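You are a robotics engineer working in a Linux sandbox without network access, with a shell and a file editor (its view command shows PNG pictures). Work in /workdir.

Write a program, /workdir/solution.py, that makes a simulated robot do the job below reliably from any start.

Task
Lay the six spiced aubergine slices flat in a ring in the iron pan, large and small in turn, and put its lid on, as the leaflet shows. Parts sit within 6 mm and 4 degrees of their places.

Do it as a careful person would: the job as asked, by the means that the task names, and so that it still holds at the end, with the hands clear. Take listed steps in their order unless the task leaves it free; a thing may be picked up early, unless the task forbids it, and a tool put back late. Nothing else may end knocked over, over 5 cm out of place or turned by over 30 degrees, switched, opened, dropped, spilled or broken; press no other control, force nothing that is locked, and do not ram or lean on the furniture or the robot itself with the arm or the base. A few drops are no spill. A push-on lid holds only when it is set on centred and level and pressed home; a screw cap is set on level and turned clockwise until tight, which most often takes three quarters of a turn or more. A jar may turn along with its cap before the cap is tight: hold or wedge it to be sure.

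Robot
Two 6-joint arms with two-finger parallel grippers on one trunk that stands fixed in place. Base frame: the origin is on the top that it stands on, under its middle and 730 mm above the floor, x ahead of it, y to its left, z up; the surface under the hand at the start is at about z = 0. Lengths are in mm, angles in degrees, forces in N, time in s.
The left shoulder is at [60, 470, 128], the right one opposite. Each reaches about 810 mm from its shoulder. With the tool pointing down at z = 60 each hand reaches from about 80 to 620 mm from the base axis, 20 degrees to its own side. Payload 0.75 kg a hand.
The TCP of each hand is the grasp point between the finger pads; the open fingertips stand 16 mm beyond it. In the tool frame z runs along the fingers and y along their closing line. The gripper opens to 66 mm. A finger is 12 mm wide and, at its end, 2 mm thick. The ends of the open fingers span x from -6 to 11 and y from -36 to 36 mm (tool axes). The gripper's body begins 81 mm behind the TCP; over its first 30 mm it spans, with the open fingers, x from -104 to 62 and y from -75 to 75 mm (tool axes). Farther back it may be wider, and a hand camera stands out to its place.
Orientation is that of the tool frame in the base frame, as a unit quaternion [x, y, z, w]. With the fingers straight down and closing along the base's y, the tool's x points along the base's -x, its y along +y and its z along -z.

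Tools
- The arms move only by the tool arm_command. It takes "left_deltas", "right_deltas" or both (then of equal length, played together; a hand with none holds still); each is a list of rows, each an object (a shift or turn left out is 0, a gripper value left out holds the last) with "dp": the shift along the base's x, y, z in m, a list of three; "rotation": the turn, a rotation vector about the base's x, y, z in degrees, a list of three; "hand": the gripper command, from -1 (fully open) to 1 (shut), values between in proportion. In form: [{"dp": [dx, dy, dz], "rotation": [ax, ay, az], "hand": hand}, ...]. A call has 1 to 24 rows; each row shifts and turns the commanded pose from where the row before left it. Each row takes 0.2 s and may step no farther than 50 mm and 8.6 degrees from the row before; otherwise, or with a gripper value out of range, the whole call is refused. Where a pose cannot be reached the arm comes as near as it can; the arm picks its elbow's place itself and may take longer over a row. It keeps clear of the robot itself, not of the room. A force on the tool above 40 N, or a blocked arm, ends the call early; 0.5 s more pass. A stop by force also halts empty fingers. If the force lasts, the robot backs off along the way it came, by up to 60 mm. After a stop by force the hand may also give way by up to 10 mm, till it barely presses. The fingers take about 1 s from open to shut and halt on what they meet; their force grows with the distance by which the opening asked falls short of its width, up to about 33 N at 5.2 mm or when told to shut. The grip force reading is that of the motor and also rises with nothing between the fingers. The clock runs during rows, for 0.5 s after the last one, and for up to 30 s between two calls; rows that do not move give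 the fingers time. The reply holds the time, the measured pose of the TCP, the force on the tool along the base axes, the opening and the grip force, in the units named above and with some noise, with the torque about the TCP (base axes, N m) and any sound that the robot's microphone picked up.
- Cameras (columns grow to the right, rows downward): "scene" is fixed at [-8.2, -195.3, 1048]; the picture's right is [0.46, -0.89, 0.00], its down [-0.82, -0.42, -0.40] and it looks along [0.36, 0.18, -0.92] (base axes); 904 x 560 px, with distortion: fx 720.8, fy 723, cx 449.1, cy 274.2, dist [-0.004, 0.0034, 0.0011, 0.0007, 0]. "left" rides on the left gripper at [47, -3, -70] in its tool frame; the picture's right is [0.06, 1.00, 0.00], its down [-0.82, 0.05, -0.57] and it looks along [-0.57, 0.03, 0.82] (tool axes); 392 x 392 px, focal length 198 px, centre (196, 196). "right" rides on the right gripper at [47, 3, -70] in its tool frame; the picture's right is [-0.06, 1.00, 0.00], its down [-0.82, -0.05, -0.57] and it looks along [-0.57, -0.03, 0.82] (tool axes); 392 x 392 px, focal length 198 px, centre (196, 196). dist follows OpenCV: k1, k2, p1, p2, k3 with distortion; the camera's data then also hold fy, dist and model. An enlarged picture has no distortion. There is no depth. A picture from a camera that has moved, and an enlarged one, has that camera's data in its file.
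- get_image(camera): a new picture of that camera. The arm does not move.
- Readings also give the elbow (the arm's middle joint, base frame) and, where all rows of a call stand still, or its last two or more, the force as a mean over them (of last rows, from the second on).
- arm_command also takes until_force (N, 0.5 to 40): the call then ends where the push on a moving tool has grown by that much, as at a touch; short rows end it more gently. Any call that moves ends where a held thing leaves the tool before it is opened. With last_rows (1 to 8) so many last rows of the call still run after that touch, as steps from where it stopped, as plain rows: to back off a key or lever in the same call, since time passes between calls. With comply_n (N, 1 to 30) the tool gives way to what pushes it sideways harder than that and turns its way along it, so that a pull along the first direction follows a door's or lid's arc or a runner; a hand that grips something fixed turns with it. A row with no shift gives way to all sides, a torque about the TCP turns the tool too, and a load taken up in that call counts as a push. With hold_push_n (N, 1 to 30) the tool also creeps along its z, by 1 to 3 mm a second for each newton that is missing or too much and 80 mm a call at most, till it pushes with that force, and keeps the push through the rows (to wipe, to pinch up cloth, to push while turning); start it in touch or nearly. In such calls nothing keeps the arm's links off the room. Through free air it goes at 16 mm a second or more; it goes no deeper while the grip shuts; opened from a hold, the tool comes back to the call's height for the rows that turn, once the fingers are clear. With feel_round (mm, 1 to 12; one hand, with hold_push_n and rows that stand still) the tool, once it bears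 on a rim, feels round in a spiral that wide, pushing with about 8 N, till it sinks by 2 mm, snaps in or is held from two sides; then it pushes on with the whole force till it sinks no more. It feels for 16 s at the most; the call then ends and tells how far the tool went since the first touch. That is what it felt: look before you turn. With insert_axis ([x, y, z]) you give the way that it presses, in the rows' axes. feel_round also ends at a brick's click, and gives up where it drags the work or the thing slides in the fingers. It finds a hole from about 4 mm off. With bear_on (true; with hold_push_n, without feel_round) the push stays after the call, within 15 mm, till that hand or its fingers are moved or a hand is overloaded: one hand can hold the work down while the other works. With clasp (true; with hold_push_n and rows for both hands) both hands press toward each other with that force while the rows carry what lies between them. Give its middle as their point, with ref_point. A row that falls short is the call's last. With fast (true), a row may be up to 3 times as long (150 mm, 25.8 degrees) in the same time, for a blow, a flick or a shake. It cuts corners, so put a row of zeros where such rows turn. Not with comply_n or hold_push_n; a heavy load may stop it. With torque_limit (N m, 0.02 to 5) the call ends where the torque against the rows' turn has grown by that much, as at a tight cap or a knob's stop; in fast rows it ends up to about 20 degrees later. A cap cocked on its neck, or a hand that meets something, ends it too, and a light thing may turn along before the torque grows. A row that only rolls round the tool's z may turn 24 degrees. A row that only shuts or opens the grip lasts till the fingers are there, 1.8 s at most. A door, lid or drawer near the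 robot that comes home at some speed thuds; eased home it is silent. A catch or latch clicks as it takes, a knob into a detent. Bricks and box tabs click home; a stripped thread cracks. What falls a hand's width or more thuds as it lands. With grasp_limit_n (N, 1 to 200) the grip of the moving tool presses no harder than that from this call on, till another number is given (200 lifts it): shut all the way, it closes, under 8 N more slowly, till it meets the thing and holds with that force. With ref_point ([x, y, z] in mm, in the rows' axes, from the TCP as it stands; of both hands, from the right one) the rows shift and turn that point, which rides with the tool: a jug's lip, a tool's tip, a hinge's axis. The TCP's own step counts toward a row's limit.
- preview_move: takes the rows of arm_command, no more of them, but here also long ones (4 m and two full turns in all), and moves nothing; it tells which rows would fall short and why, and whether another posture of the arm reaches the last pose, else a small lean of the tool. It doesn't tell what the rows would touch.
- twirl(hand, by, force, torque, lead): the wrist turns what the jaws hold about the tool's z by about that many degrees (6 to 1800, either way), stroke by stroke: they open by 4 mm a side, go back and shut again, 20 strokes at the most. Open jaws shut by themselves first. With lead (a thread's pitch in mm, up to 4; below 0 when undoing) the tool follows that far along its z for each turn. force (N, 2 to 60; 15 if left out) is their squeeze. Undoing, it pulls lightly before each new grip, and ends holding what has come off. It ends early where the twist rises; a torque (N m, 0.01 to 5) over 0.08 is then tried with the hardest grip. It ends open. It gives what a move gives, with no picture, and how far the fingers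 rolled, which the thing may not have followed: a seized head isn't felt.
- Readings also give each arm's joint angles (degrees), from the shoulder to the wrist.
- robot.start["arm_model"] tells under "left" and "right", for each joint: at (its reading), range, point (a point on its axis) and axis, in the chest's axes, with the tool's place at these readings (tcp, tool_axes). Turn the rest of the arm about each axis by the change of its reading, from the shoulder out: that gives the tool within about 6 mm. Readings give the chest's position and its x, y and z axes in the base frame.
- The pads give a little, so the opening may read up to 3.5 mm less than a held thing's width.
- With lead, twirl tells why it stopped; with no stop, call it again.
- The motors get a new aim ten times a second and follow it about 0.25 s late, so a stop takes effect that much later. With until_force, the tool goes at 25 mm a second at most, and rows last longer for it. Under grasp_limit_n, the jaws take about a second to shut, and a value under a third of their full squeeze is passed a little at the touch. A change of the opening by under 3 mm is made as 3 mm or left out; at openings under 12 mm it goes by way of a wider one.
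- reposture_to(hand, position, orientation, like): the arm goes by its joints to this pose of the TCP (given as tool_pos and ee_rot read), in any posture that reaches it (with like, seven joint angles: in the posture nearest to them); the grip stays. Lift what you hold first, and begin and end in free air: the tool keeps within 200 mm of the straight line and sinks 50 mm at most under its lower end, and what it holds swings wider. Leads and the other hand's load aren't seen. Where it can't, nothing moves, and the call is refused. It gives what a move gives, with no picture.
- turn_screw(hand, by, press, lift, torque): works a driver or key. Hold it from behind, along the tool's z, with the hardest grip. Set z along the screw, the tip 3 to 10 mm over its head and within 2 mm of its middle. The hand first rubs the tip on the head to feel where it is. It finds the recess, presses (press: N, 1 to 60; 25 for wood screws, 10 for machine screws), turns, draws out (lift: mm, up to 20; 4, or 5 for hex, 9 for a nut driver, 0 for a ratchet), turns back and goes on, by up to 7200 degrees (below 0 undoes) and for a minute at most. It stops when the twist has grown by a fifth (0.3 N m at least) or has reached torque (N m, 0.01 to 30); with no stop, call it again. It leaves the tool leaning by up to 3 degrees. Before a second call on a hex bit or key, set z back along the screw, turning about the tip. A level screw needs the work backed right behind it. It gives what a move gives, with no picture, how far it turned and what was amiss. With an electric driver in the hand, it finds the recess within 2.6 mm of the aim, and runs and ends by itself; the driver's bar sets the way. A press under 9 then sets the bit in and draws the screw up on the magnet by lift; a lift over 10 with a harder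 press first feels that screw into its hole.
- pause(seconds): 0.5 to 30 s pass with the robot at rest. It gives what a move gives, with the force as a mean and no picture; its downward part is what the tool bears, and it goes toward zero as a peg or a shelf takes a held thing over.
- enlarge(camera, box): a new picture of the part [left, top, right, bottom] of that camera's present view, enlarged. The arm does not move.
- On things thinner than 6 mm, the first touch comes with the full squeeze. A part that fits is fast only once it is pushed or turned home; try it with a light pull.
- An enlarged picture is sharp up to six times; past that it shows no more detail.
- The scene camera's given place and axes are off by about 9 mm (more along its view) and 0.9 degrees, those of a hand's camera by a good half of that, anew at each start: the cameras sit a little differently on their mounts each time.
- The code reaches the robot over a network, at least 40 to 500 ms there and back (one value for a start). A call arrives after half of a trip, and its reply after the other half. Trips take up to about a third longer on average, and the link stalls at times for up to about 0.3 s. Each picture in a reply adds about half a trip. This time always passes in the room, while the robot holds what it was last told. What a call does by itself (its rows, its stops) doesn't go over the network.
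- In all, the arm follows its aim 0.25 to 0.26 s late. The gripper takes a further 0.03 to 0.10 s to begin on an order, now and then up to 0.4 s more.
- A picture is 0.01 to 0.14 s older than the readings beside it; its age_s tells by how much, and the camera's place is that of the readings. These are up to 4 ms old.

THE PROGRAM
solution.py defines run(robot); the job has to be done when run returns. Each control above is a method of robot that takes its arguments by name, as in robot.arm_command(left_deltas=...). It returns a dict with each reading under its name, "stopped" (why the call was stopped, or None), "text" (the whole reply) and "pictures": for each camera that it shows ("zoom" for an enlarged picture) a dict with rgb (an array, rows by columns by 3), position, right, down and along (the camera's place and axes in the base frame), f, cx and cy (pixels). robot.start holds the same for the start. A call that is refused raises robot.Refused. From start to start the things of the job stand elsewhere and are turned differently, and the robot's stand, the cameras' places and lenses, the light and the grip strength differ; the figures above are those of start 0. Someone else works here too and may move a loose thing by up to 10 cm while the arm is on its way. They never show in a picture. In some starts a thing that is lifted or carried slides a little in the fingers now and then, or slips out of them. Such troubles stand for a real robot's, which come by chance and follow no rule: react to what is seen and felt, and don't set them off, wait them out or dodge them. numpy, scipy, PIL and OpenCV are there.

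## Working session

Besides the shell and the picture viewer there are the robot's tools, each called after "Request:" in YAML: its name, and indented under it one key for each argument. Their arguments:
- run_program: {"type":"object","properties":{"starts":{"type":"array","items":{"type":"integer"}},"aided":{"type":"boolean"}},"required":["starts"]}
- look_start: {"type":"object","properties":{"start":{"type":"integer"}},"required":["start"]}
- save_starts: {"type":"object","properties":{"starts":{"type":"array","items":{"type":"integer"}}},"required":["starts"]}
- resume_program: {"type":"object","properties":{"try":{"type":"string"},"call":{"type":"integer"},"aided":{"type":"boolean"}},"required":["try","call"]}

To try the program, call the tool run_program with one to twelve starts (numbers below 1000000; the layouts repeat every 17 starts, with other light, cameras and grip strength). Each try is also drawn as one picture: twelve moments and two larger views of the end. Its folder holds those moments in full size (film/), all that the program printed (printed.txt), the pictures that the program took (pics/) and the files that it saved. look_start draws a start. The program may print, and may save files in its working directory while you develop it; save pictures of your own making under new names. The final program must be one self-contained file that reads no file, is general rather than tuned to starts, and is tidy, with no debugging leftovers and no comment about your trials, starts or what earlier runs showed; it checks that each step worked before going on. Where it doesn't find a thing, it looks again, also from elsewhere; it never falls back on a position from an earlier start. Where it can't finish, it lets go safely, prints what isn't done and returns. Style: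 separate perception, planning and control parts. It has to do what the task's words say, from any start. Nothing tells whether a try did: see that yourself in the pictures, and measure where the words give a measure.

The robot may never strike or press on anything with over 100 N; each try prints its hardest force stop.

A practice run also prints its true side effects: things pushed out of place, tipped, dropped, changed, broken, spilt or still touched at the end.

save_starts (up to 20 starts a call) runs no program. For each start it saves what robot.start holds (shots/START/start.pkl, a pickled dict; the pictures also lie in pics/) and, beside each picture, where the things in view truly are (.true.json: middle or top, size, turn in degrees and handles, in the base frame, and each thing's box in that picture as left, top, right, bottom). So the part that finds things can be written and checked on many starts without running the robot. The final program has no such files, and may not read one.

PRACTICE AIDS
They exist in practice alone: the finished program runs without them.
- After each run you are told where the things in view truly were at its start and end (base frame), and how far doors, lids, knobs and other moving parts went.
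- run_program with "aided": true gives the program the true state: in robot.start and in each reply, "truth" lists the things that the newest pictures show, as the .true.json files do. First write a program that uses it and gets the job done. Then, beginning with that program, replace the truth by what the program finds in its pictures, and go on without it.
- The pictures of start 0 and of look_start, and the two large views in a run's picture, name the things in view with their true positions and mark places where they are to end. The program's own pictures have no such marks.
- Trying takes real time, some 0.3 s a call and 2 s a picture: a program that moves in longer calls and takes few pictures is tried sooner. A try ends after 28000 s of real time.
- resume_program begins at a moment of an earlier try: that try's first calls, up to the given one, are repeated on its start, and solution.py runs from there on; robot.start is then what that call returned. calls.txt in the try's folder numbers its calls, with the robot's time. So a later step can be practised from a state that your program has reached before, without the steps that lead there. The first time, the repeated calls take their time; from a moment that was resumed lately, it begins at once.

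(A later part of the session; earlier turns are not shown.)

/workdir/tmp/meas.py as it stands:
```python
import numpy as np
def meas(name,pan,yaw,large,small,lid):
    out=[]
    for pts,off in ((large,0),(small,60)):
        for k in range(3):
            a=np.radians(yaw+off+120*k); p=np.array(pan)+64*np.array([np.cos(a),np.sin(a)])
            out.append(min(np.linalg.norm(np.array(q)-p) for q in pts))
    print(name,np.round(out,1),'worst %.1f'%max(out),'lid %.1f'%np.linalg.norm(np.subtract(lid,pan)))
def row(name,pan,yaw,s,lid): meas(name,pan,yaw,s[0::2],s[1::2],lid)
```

Request:
run_program:
  starts: [52301,52302,52303,52304,52305,52306,52307,52308,52309,52310,52311,52312]
  aided: false

```text
start 52301: the program ran to its end; ended at 324 s after 186 calls; force stops 0; side effects: none; picture: runs/032_start52301/film.png
truly, at the start (base frame, mm): iron pan middle [347.0, -27.0, 37.0], turned -91.0 degrees; large spiced slice middle [260.0, 271.0, 25.0], turned -91.0 degrees; small spiced slice middle [259.0, 188.0, 25.0], turned -21.0 degrees; large spiced slice middle [347.0, 186.0, 25.0], turned 49.0 degrees; small spiced slice middle [436.0, 268.0, 25.0], turned 119.0 degrees; large spiced slice middle [434.0, 184.0, 25.0], turned -171.0 degrees; small spiced slice middle [348.0, 270.0, 25.0], turned -101.0 degrees; domed pan lid middle [285.0, -342.0, 43.0], turned -87.0 degrees; red towel middle [271.0, 428.0, 25.0], its own corners [[364.0, 356.0, 1.0], [257.0, 448.0, 1.0], [221.0, 362.0, 1.0], [352.0, 472.0, 1.0]], 21% lying open; slice tray middle [347.0, 228.0, 18.0], turned -91.0 degrees
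truly, at the end (base frame, mm): iron pan middle [347.0, -27.0, 37.0], turned -91.0 degrees; large spiced slice middle [293.0, 5.0, 25.0], turned -104.0 degrees; small spiced slice middle [404.0, -58.0, 25.0], turned -58.0 degrees; large spiced slice middle [403.0, 2.0, 25.0], turned 84.0 degrees; small spiced slice middle [347.0, 36.0, 25.0], turned 106.0 degrees; large spiced slice middle [345.0, -90.0, 25.0], turned 163.0 degrees; small spiced slice middle [291.0, -57.0, 25.0], turned -132.0 degrees; domed pan lid middle [345.0, -30.0, 87.0], turned -60.0 degrees; red towel middle [271.0, 428.0, 25.0], its own corners [[364.0, 356.0, 1.0], [257.0, 448.0, 1.0], [221.0, 362.0, 1.0], [352.0, 472.0, 1.0]], 21% lying open; slice tray middle [347.0, 228.0, 18.0], turned -91.0 degrees; white styling board middle [342.0, -47.0, 6.0], turned -91.0 degrees; pan leaflet middle [646.0, -70.0, 133.0], turned -90.0 degrees
Done.

start 52302: the program ran to its end; ended at 298 s after 180 calls; force stops 0; side effects: none; picture: runs/032_start52302/film.png
truly, at the start (base frame, mm): iron pan middle [356.0, 50.0, 37.0], turned -90.0 degrees; large spiced slice middle [263.0, 347.0, 25.0], turned -90.0 degrees; small spiced slice middle [263.0, 263.0, 25.0], turned -20.0 degrees; large spiced slice middle [351.0, 263.0, 25.0], turned 50.0 degrees; small spiced slice middle [439.0, 347.0, 25.0], turned 120.0 degrees; large spiced slice middle [439.0, 263.0, 25.0], turned -170.0 degrees; small spiced slice middle [351.0, 347.0, 25.0], turned -100.0 degrees; domed pan lid middle [336.0, -278.0, 43.0], turned -21.0 degrees; red towel middle [271.0, 528.0, 25.0], its own corners [[364.0, 456.0, 1.0], [257.0, 548.0, 1.0], [221.0, 462.0, 1.0], [352.0, 572.0, 1.0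]], 21% lying open; slice tray middle [351.0, 305.0, 18.0], turned -90.0 degrees
truly, at the end (base frame, mm): iron pan middle [356.0, 50.0, 37.0], turned -90.0 degrees; large spiced slice middle [301.0, 82.0, 25.0], turned -113.0 degrees; small spiced slice middle [301.0, 20.0, 25.0], turned -32.0 degrees; large spiced slice middle [357.0, -14.0, 25.0], turned 16.0 degrees; small spiced slice middle [356.0, 113.0, 25.0], turned 98.0 degrees; large spiced slice middle [412.0, 82.0, 25.0], turned -165.0 degrees; small spiced slice middle [413.0, 16.0, 25.0], turned -174.0 degrees; domed pan lid middle [357.0, 50.0, 87.0], turned 4.0 degrees; slice tray middle [351.0, 305.0, 18.0], turned -90.0 degrees; red towel middle [271.0, 528.0, 25.0], its own corners [[364.0, 456.0, 1.0], [257.0, 548.0, 1.0], [221.0, 462.0, 1.0], [352.0, 572.0, 1.0]], 21% lying open; white styling board middle [351.0, 30.0, 6.0], turned -90.0 degrees
Done.

start 52303: the program ran to its end; ended at 364 s after 172 calls; force stops 0; side effects: none; picture: runs/032_start52303/film.png
truly, at the start (base frame, mm): iron pan middle [358.0, -7.0, 37.0], turned -94.0 degrees; large spiced slice middle [249.0, 319.0, 25.0], turned -90.0 degrees; small spiced slice middle [249.0, 235.0, 25.0], turned -20.0 degrees; large spiced slice middle [337.0, 235.0, 25.0], turned 50.0 degrees; small spiced slice middle [425.0, 319.0, 25.0], turned 120.0 degrees; large spiced slice middle [425.0, 235.0, 25.0], turned -170.0 degrees; small spiced slice middle [337.0, 319.0, 25.0], turned -100.0 degrees; domed pan lid middle [293.0, -347.0, 43.0], turned 75.0 degrees; white styling board middle [336.0, 2.0, 6.0], turned -90.0 degrees; slice tray middle [337.0, 277.0, 18.0], turned -90.0 degrees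; red towel middle [271.0, 478.0, 25.0], its own corners [[364.0, 406.0, 1.0], [257.0, 498.0, 1.0], [221.0, 412.0, 1.0], [351.0, 523.0, 1.0]], 21% lying open; pan leaflet middle [646.0, -20.0, 133.0], turned -90.0 degrees
truly, at the end (base frame, mm): iron pan middle [358.0, -7.0, 37.0], turned -94.0 degrees; large spiced slice middle [305.0, 31.0, 25.0], turned -113.0 degrees; small spiced slice middle [300.0, -34.0, 25.0], turned -29.0 degrees; large spiced slice middle [354.0, -70.0, 25.0], turned 29.0 degrees; small spiced slice middle [361.0, 56.0, 25.0], turned 114.0 degrees; large spiced slice middle [415.0, 21.0, 25.0], turned -144.0 degrees; small spiced slice middle [411.0, -42.0, 25.0], turned -167.0 degrees; domed pan lid middle [357.0, -7.0, 87.0], turned 86.0 degrees; red towel middle [271.0, 478.0, 25.0], its own corners [[364.0, 406.0, 1.0], [257.0, 498.0, 1.0], [221.0, 412.0, 1.0], [351.0, 523.0, 1.0]], 21% lying open; slice tray middle [337.0, 277.0, 18.0], turned -90.0 degrees
Done.

start 52304: the program ran to its end; ended at 313 s after 180 calls; force stops 0; side effects: none; picture: runs/032_start52304/film.png
truly, at the start (base frame, mm): iron pan middle [340.0, 24.0, 37.0], turned -89.0 degrees; large spiced slice middle [243.0, 319.0, 25.0], turned -89.0 degrees; small spiced slice middle [244.0, 235.0, 25.0], turned -19.0 degrees; large spiced slice middle [332.0, 237.0, 25.0], turned 51.0 degrees; small spiced slice middle [419.0, 322.0, 25.0], turned 121.0 degrees; large spiced slice middle [420.0, 238.0, 25.0], turned -169.0 degrees; small spiced slice middle [331.0, 320.0, 25.0], turned -99.0 degrees; domed pan lid middle [255.0, -271.0, 43.0], turned 95.0 degrees; slice tray middle [332.0, 279.0, 18.0], turned -89.0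 degrees; red towel middle [271.0, 478.0, 25.0], its own corners [[364.0, 406.0, 1.0], [257.0, 498.0, 1.0], [221.0, 412.0, 1.0], [352.0, 522.0, 1.0]], 21% lying open
truly, at the end (base frame, mm): iron pan middle [340.0, 24.0, 37.0], turned -89.0 degrees; large spiced slice middle [395.0, 58.0, 25.0], turned -166.0 degrees; small spiced slice middle [285.0, -10.0, 25.0], turned -23.0 degrees; large spiced slice middle [341.0, -41.0, 25.0], turned 25.0 degrees; small spiced slice middle [397.0, -5.0, 25.0], turned 49.0 degrees; large spiced slice middle [284.0, 54.0, 25.0], turned -168.0 degrees; small spiced slice middle [340.0, 88.0, 25.0], turned -90.0 degrees; domed pan lid middle [338.0, 23.0, 87.0], turned 91.0 degrees; red towel middle [271.0, 478.0, 25.0], its own corners [[364.0, 406.0, 1.0], [257.0, 498.0, 1.0], [221.0, 412.0, 1.0], [352.0, 522.0, 1.0]], 21% lying open; slice tray middle [332.0, 279.0, 18.0], turned -89.0 degrees
Done.

start 52305: the program ran to its end; ended at 348 s after 179 calls; force stops 0; side effects: none; picture: runs/032_start52305/film.png
truly, at the start (base frame, mm): iron pan middle [345.0, -7.0, 37.0], turned 177.0 degrees; large spiced slice middle [246.0, 307.0, 25.0], turned -91.0 degrees; small spiced slice middle [245.0, 223.0, 25.0], turned -21.0 degrees; large spiced slice middle [333.0, 222.0, 25.0], turned 49.0 degrees; small spiced slice middle [422.0, 304.0, 25.0], turned 119.0 degrees; large spiced slice middle [420.0, 220.0, 25.0], turned -171.0 degrees; small spiced slice middle [334.0, 306.0, 25.0], turned -101.0 degrees; domed pan lid middle [365.0, -326.0, 43.0], turned 85.0 degrees; red towel middle [271.0, 478.0, 25.0], its own corners [[364.0, 406.0, 1.0], [257.0, 498.0, 1.0], [221.0, 412.0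, 1.0], [352.0, 522.0, 1.0]], 21% lying open; slice tray middle [333.0, 264.0, 18.0], turned -91.0 degrees
truly, at the end (base frame, mm): iron pan middle [345.0, -7.0, 37.0], turned 177.0 degrees; large spiced slice middle [381.0, 48.0, 25.0], turned -142.0 degrees; small spiced slice middle [410.0, -11.0, 25.0], turned -47.0 degrees; large spiced slice middle [377.0, -62.0, 25.0], turned 37.0 degrees; small spiced slice middle [311.0, -61.0, 25.0], turned 84.0 degrees; large spiced slice middle [281.0, -1.0, 25.0], turned 168.0 degrees; small spiced slice middle [316.0, 51.0, 25.0], turned 156.0 degrees; domed pan lid middle [344.0, -7.0, 87.0], turned 110.0 degrees; red towel middle [271.0, 478.0, 25.0], its own corners [[364.0, 406.0, 1.0], [257.0, 498.0, 1.0], [221.0, 412.0, 1.0], [352.0, 522.0, 1.0]], 21% lying open; slice tray middle [333.0, 264.0, 18.0], turned -91.0 degrees; white styling board middle [328.0, -11.0, 6.0], turned -91.0 degrees
Done.

start 52306: the program ran to its end; ended at 343 s after 179 calls; force stops 0; side effects: none; picture: runs/032_start52306/film.png
truly, at the start (base frame, mm): iron pan middle [356.0, 0.0, 37.0], turned -90.0 degrees; large spiced slice middle [263.0, 297.0, 25.0], turned -90.0 degrees; small spiced slice middle [263.0, 213.0, 25.0], turned -20.0 degrees; large spiced slice middle [351.0, 213.0, 25.0], turned 50.0 degrees; small spiced slice middle [439.0, 297.0, 25.0], turned 120.0 degrees; large spiced slice middle [439.0, 213.0, 25.0], turned -170.0 degrees; small spiced slice middle [351.0, 297.0, 25.0], turned -100.0 degrees; domed pan lid middle [325.0, -369.0, 43.0], turned 65.0 degrees; red towel middle [271.0, 478.0, 25.0], its own corners [[364.0, 406.0, 1.0], [257.0, 498.0, 1.0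], [221.0, 412.0, 1.0], [352.0, 522.0, 1.0]], 21% lying open; slice tray middle [351.0, 255.0, 18.0], turned -90.0 degrees
truly, at the end (base frame, mm): iron pan middle [356.0, 0.0, 37.0], turned -90.0 degrees; large spiced slice middle [412.0, 30.0, 25.0], turned -42.0 degrees; small spiced slice middle [301.0, -33.0, 25.0], turned -28.0 degrees; large spiced slice middle [356.0, -63.0, 25.0], turned 35.0 degrees; small spiced slice middle [355.0, 65.0, 25.0], turned 135.0 degrees; large spiced slice middle [302.0, 33.0, 25.0], turned 142.0 degrees; small spiced slice middle [413.0, -31.0, 25.0], turned -170.0 degrees; domed pan lid middle [357.0, 1.0, 87.0], turned 105.0 degrees; red towel middle [271.0, 478.0, 25.0], its own corners [[364.0, 406.0, 1.0], [257.0, 498.0, 1.0], [221.0, 412.0, 1.0], [352.0, 522.0, 1.0]], 21% lying open; slice tray middle [351.0, 255.0, 18.0], turned -90.0 degrees; white styling board middle [351.0, -20.0, 6.0], turned -90.0 degrees
Done.

start 52307: the program ran to its end; ended at 336 s after 182 calls; force stops 0; side effects: none; picture: runs/032_start52307/film.png
truly, at the start (base frame, mm): iron pan middle [356.0, 0.0, 37.0], turned -90.0 degrees; large spiced slice middle [263.0, 297.0, 25.0], turned -90.0 degrees; small spiced slice middle [263.0, 213.0, 25.0], turned -20.0 degrees; large spiced slice middle [351.0, 213.0, 25.0], turned 50.0 degrees; small spiced slice middle [439.0, 297.0, 25.0], turned 120.0 degrees; large spiced slice middle [439.0, 213.0, 25.0], turned -170.0 degrees; small spiced slice middle [351.0, 297.0, 25.0], turned -100.0 degrees; domed pan lid middle [327.0, -319.0, 43.0], turned -153.0 degrees; red towel middle [271.0, 478.0, 25.0], its own corners [[364.0, 406.0, 1.0], [257.0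, 498.0, 1.0], [221.0, 412.0, 1.0], [352.0, 522.0, 1.0]], 21% lying open; slice tray middle [351.0, 255.0, 18.0], turned -90.0 degrees
truly, at the end (base frame, mm): iron pan middle [356.0, 0.0, 37.0], turned -90.0 degrees; large spiced slice middle [412.0, 32.0, 25.0], turned -46.0 degrees; small spiced slice middle [355.0, 64.0, 25.0], turned 27.0 degrees; large spiced slice middle [301.0, 33.0, 25.0], turned 35.0 degrees; small spiced slice middle [412.0, -34.0, 25.0], turned 45.0 degrees; large spiced slice middle [355.0, -62.0, 25.0], turned 164.0 degrees; small spiced slice middle [300.0, -33.0, 25.0], turned -125.0 degrees; domed pan lid middle [356.0, 0.0, 87.0], turned -125.0 degrees; red towel middle [271.0, 478.0, 25.0], its own corners [[364.0, 406.0, 1.0], [257.0, 498.0, 1.0], [221.0, 412.0, 1.0], [352.0, 522.0, 1.0]], 21% lying open; slice tray middle [351.0, 255.0, 18.0], turned -90.0 degrees; white styling board middle [351.0, -20.0, 6.0], turned -90.0 degrees
Done.

start 52308: the program ran to its end; ended at 330 s after 185 calls; force stops 0; side effects: none; picture: runs/032_start52308/film.png
truly, at the start (base frame, mm): iron pan middle [356.0, 0.0, 37.0], turned -90.0 degrees; large spiced slice middle [263.0, 297.0, 25.0], turned -90.0 degrees; small spiced slice middle [263.0, 213.0, 25.0], turned -20.0 degrees; large spiced slice middle [351.0, 213.0, 25.0], turned 50.0 degrees; small spiced slice middle [439.0, 297.0, 25.0], turned 120.0 degrees; large spiced slice middle [439.0, 213.0, 25.0], turned -170.0 degrees; small spiced slice middle [351.0, 297.0, 25.0], turned -100.0 degrees; domed pan lid middle [324.0, -349.0, 43.0], turned -38.0 degrees; white styling board middle [351.0, -20.0, 6.0], turned -90.0 degrees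; slice tray middle [351.0, 255.0, 18.0], turned -90.0 degrees; red towel middle [271.0, 478.0, 25.0], its own corners [[364.0, 406.0, 1.0], [257.0, 498.0, 1.0], [221.0, 412.0, 1.0], [351.0, 523.0, 1.0]], 21% lying open; pan leaflet middle [646.0, -20.0, 133.0], turned -90.0 degrees
truly, at the end (base frame, mm): iron pan middle [356.0, 0.0, 37.0], turned -90.0 degrees; large spiced slice middle [410.0, 32.0, 25.0], turned -66.0 degrees; small spiced slice middle [356.0, 63.0, 25.0], turned 7.0 degrees; large spiced slice middle [355.0, -65.0, 25.0], turned 30.0 degrees; small spiced slice middle [410.0, -30.0, 25.0], turned 56.0 degrees; large spiced slice middle [300.0, 32.0, 25.0], turned -141.0 degrees; small spiced slice middle [300.0, -32.0, 25.0], turned -124.0 degrees; domed pan lid middle [355.0, -1.0, 87.0], turned -8.0 degrees; slice tray middle [351.0, 255.0, 18.0], turned -90.0 degrees; white styling board middle [351.0, -20.0, 6.0], turned -90.0 degrees
Done.

start 52309: the program ran to its end; ended at 330 s after 173 calls; force stops 0; side effects: none; picture: runs/032_start52309/film.png
truly, at the start (base frame, mm): iron pan middle [343.0, 22.0, 37.0], turned -88.0 degrees; large spiced slice middle [242.0, 316.0, 25.0], turned -88.0 degrees; small spiced slice middle [244.0, 233.0, 25.0], turned -18.0 degrees; large spiced slice middle [332.0, 235.0, 25.0], turned 52.0 degrees; small spiced slice middle [418.0, 322.0, 25.0], turned 122.0 degrees; large spiced slice middle [420.0, 237.0, 25.0], turned -168.0 degrees; small spiced slice middle [330.0, 319.0, 25.0], turned -98.0 degrees; domed pan lid middle [349.0, -279.0, 43.0], turned -162.0 degrees; red towel middle [271.0, 478.0, 25.0], its own corners [[364.0, 406.0, 1.0],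 [257.0, 498.0, 1.0], [221.0, 412.0, 1.0], [352.0, 522.0, 1.0]], 21% lying open; slice tray middle [331.0, 277.0, 18.0], turned -88.0 degrees
truly, at the end (base frame, mm): iron pan middle [343.0, 22.0, 37.0], turned -88.0 degrees; large spiced slice middle [396.0, 56.0, 25.0], turned -40.0 degrees; small spiced slice middle [288.0, -11.0, 25.0], turned -21.0 degrees; large spiced slice middle [345.0, -41.0, 25.0], turned 31.0 degrees; small spiced slice middle [339.0, 85.0, 25.0], turned 120.0 degrees; large spiced slice middle [286.0, 52.0, 25.0], turned 133.0 degrees; small spiced slice middle [397.0, -9.0, 25.0], turned -164.0 degrees; domed pan lid middle [343.0, 22.0, 87.0], turned -135.0 degrees; red towel middle [271.0, 478.0, 25.0], its own corners [[364.0, 406.0, 1.0], [257.0, 498.0, 1.0], [221.0, 412.0, 1.0], [352.0, 522.0, 1.0]], 21% lying open; slice tray middle [331.0, 277.0, 18.0], turned -88.0 degrees
Done.

start 52310: the program ran to its end; ended at 347 s after 187 calls; force stops 0; side effects: none; picture: runs/032_start52310/film.png
truly, at the start (base frame, mm): iron pan middle [347.0, 11.0, 37.0], turned -89.0 degrees; large spiced slice middle [250.0, 306.0, 25.0], turned -89.0 degrees; small spiced slice middle [251.0, 222.0, 25.0], turned -19.0 degrees; large spiced slice middle [339.0, 224.0, 25.0], turned 51.0 degrees; small spiced slice middle [425.0, 309.0, 25.0], turned 121.0 degrees; large spiced slice middle [427.0, 225.0, 25.0], turned -169.0 degrees; small spiced slice middle [338.0, 307.0, 25.0], turned -99.0 degrees; domed pan lid middle [255.0, -269.0, 43.0], turned -7.0 degrees; red towel middle [271.0, 478.0, 25.0], its own corners [[364.0, 406.0, 1.0], [257.0, 498.0, 1.0], [221.0, 412.0, 1.0], [352.0, 522.0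, 1.0]], 21% lying open; slice tray middle [338.0, 265.0, 18.0], turned -89.0 degrees
truly, at the end (base frame, mm): iron pan middle [347.0, 11.0, 37.0], turned -89.0 degrees; large spiced slice middle [402.0, 44.0, 25.0], turned -39.0 degrees; small spiced slice middle [292.0, -22.0, 25.0], turned -22.0 degrees; large spiced slice middle [349.0, -55.0, 25.0], turned 31.0 degrees; small spiced slice middle [346.0, 74.0, 25.0], turned 106.0 degrees; large spiced slice middle [290.0, 43.0, 25.0], turned -162.0 degrees; small spiced slice middle [403.0, -19.0, 25.0], turned -169.0 degrees; domed pan lid middle [346.0, 11.0, 87.0], turned 6.0 degrees; red towel middle [271.0, 478.0, 25.0], its own corners [[364.0, 406.0, 1.0], [257.0, 498.0, 1.0], [221.0, 412.0, 1.0], [352.0, 522.0, 1.0]], 21% lying open; slice tray middle [338.0, 265.0, 18.0], turned -89.0 degrees; white styling board middle [343.0, -9.0, 6.0], turned -89.0 degrees
Done.

start 52311: the program ran to its end; ended at 318 s after 183 calls; force stops 0; side effects: none; picture: runs/032_start52311/film.png
truly, at the start (base frame, mm): iron pan middle [349.0, 14.0, 37.0], turned -90.0 degrees; large spiced slice middle [256.0, 311.0, 25.0], turned -90.0 degrees; small spiced slice middle [257.0, 227.0, 25.0], turned -20.0 degrees; large spiced slice middle [345.0, 228.0, 25.0], turned 50.0 degrees; small spiced slice middle [432.0, 311.0, 25.0], turned 120.0 degrees; large spiced slice middle [432.0, 227.0, 25.0], turned -170.0 degrees; small spiced slice middle [344.0, 311.0, 25.0], turned -100.0 degrees; domed pan lid middle [349.0, -352.0, 43.0], turned 66.0 degrees; slice tray middle [344.0, 269.0, 18.0], turned -90.0 degrees; red towel middle [271.0, 478.0, 25.0], its own corners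 [[364.0, 406.0, 1.0], [257.0, 498.0, 1.0], [221.0, 412.0, 1.0], [352.0, 522.0, 1.0]], 21% lying open
truly, at the end (base frame, mm): iron pan middle [349.0, 14.0, 37.0], turned -90.0 degrees; large spiced slice middle [404.0, 46.0, 25.0], turned -47.0 degrees; small spiced slice middle [293.0, -17.0, 25.0], turned -29.0 degrees; large spiced slice middle [349.0, -50.0, 25.0], turned 29.0 degrees; small spiced slice middle [404.0, -18.0, 25.0], turned 49.0 degrees; large spiced slice middle [294.0, 47.0, 25.0], turned -158.0 degrees; small spiced slice middle [350.0, 78.0, 25.0], turned -94.0 degrees; domed pan lid middle [351.0, 14.0, 87.0], turned 108.0 degrees; slice tray middle [344.0, 269.0, 18.0], turned -90.0 degrees; white styling board middle [344.0, -6.0, 6.0], turned -90.0 degrees
Done.

start 52312: the program ran to its end; ended at 302 s after 177 calls; force stops 0; side effects: none; picture: runs/032_start52312/film.png
truly, at the start (base frame, mm): iron pan middle [334.0, 21.0, 37.0], turned -93.0 degrees; large spiced slice middle [254.0, 322.0, 25.0], turned -93.0 degrees; small spiced slice middle [251.0, 238.0, 25.0], turned -23.0 degrees; large spiced slice middle [339.0, 234.0, 25.0], turned 47.0 degrees; small spiced slice middle [430.0, 314.0, 25.0], turned 117.0 degrees; large spiced slice middle [426.0, 230.0, 25.0], turned -173.0 degrees; small spiced slice middle [342.0, 318.0, 25.0], turned -103.0 degrees; domed pan lid middle [286.0, -314.0, 43.0], turned 90.0 degrees; red towel middle [271.0, 478.0, 25.0], its own corners [[364.0, 406.0, 1.0], [257.0, 498.0, 1.0], [221.0, 412.0, 1.0], [352.0, 522.0, 1.0]], 21% lying open; slice tray middle [340.0, 276.0, 18.0], turned -93.0 degrees
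truly, at the end (base frame, mm): iron pan middle [334.0, 21.0, 37.0], turned -93.0 degrees; large spiced slice middle [280.0, 56.0, 25.0], turned -117.0 degrees; small spiced slice middle [388.0, -12.0, 25.0], turned -73.0 degrees; large spiced slice middle [331.0, -43.0, 25.0], turned 26.0 degrees; small spiced slice middle [336.0, 84.0, 25.0], turned 101.0 degrees; large spiced slice middle [390.0, 51.0, 25.0], turned -152.0 degrees; small spiced slice middle [278.0, -8.0, 25.0], turned -135.0 degrees; domed pan lid middle [332.0, 19.0, 87.0], turned 106.0 degrees; red towel middle [271.0, 478.0, 25.0], its own corners [[364.0, 406.0, 1.0], [257.0, 498.0, 1.0], [221.0, 412.0, 1.0], [352.0, 522.0, 1.0]], 21% lying open; slice tray middle [340.0, 276.0, 18.0], turned -93.0 degrees
Done.
```

```bash
cd /workdir/tmp; python3 -c "
from meas import *
row(52301,(347,-27),-91,[(293,5),(404,-58),(403,2),(347,36),(345,-90),(291,-57)],(345,-30))
row(52302,(356,50),-90,[(301,82),(301,20),(357,-14),(356,113),(412,82),(413,16)],(357,50))
row(52303,(358,-7),-94,[(305,31),(300,-34),(354,-70),(361,56),(415,21),(411,-42)],(357,-7))
row(52304,(340,24),-89,[(395,58),(285,-10),(341,-41),(397,-5),(284,54),(340,88)],(338,23))
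row(52305,(345,-7),177,[(381,48),(410,-11),(377,-62),(311,-61),(281,-1),(316,51)],(344,-7))
row(52306,(356,0),-90,[(412,30),(301,-33),(356,-63),(355,65),(302,33),(413,-31)],(357,1))
row(52307,(356,0),-90,[(412,32),(355,64),(301,33),(412,-34),(355,-62),(300,-33)],(356,0))
row(52308,(356,0),-90,[(410,32),(356,63),(355,-65),(410,-30),(300,32),(300,-32)],(355,-1))
row(52309,(343,22),-88,[(396,56),(288,-11),(345,-41),(339,85),(286,52),(397,-9)],(343,22))
row(52310,(347,11),-89,[(402,44),(292,-22),(349,-55),(346,74),(290,43),(403,-19)],(346,11))
row(52311,(349,14),-90,[(404,46),(293,-17),(349,-50),(404,-18),(294,47),(350,78)],(351,14))
row(52312,(334,21),-93,[(280,56),(388,-12),(331,-43),(336,84),(390,51),(278,-8)],(332,19))
"; cd /workdir; cmp solution.py runs/032_start52312/solution.py && echo same file
python3 - <<'E'
import glob,cv2,numpy as np
ims=[]
for d in sorted(glob.glob('/workdir/runs/032_start*')):
    im=cv2.imread(d+'/film.png')[400:600,960:1280]; im=cv2.resize(im,(400,250)); cv2.putText(im,d[-5:],(5,240),0,0.7,(0,255,255),2); ims.append(im)
cv2.imwrite('/workdir/tmp/ends_032.png',np.vstack([np.hstack(ims[i:i+4]) for i in range(0,12,4)]))
E
```

```text
52301 [1.3 2.  1.3 2.9 1.5 1. ] worst 2.9 lid 3.6
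52302 [1.  0.6 0.4 2.5 1.  2. ] worst 2.5 lid 1.0
52303 [1.  0.5 2.2 0.8 1.7 1.2] worst 2.2 lid 1.0
52304 [1.  1.  1.  2.3 1.1 1. ] worst 2.3 lid 2.2
52305 [2.7 3.6 1.8 0.9 1.3 1. ] worst 3.6 lid 1.0
52306 [1.  2.1 1.7 1.9 1.4 1.1] worst 2.1 lid 1.4
52307 [2.2 0.6 1.1 2.1 1.  1.2] worst 2.2 lid 0.0
52308 [1.4 1.4 0.6 2.5 1.  0.6] worst 2.5 lid 1.4
52309 [1.  1.3 0.5 2.7 2.  1.2] worst 2.7 lid 0.0
52310 [2.2 0.1 1.4 1.  1.  0.1] worst 2.2 lid 1.0
52311 [0.  0.4 1.1 0.4 1.  1.2] worst 1.2 lid 2.0
52312 [0.4 1.4 0.4 1.9 1.6 1. ] worst 1.9 lid 2.8
same file
```

View /workdir/tmp/ends_032.png

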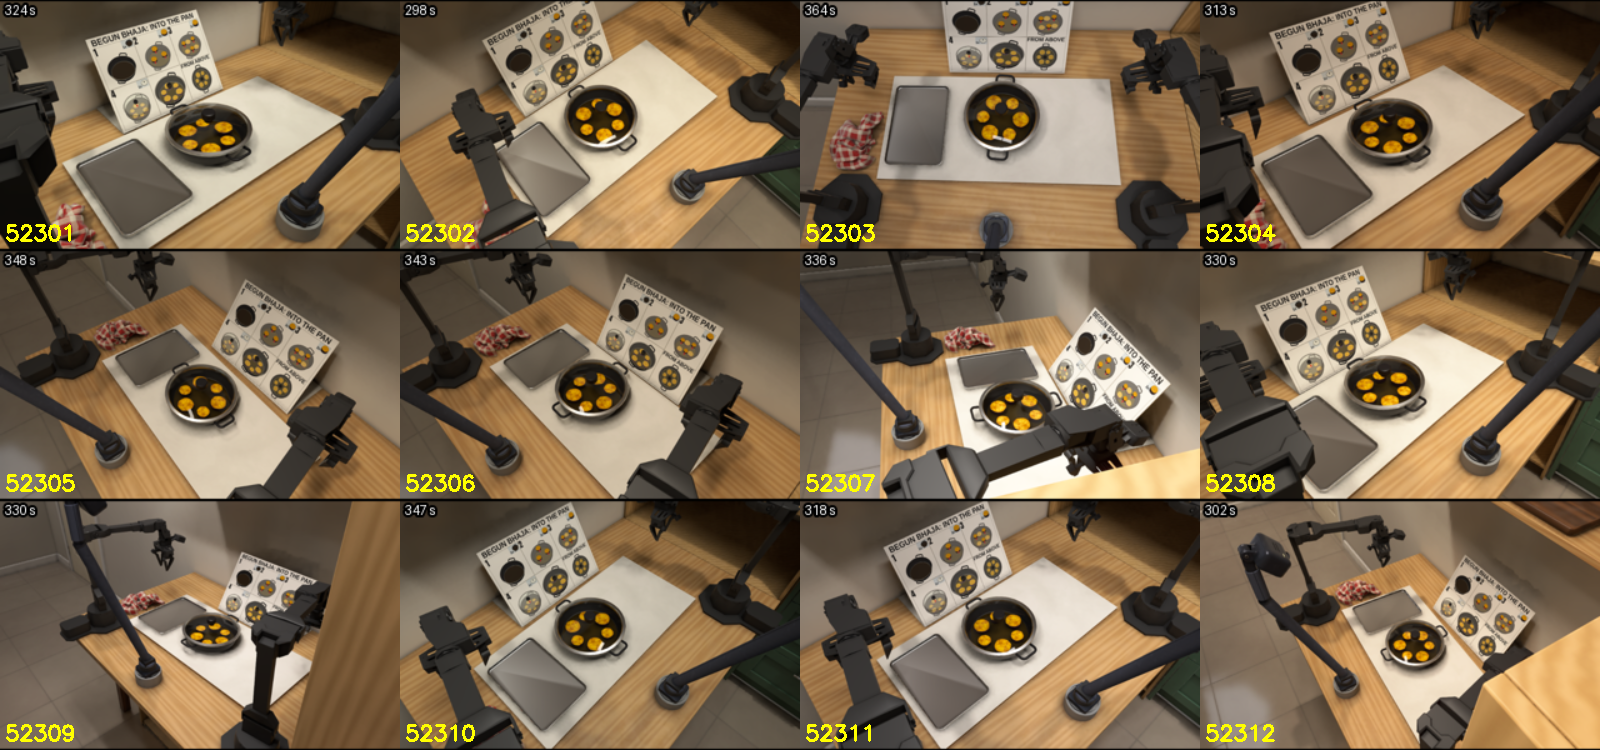

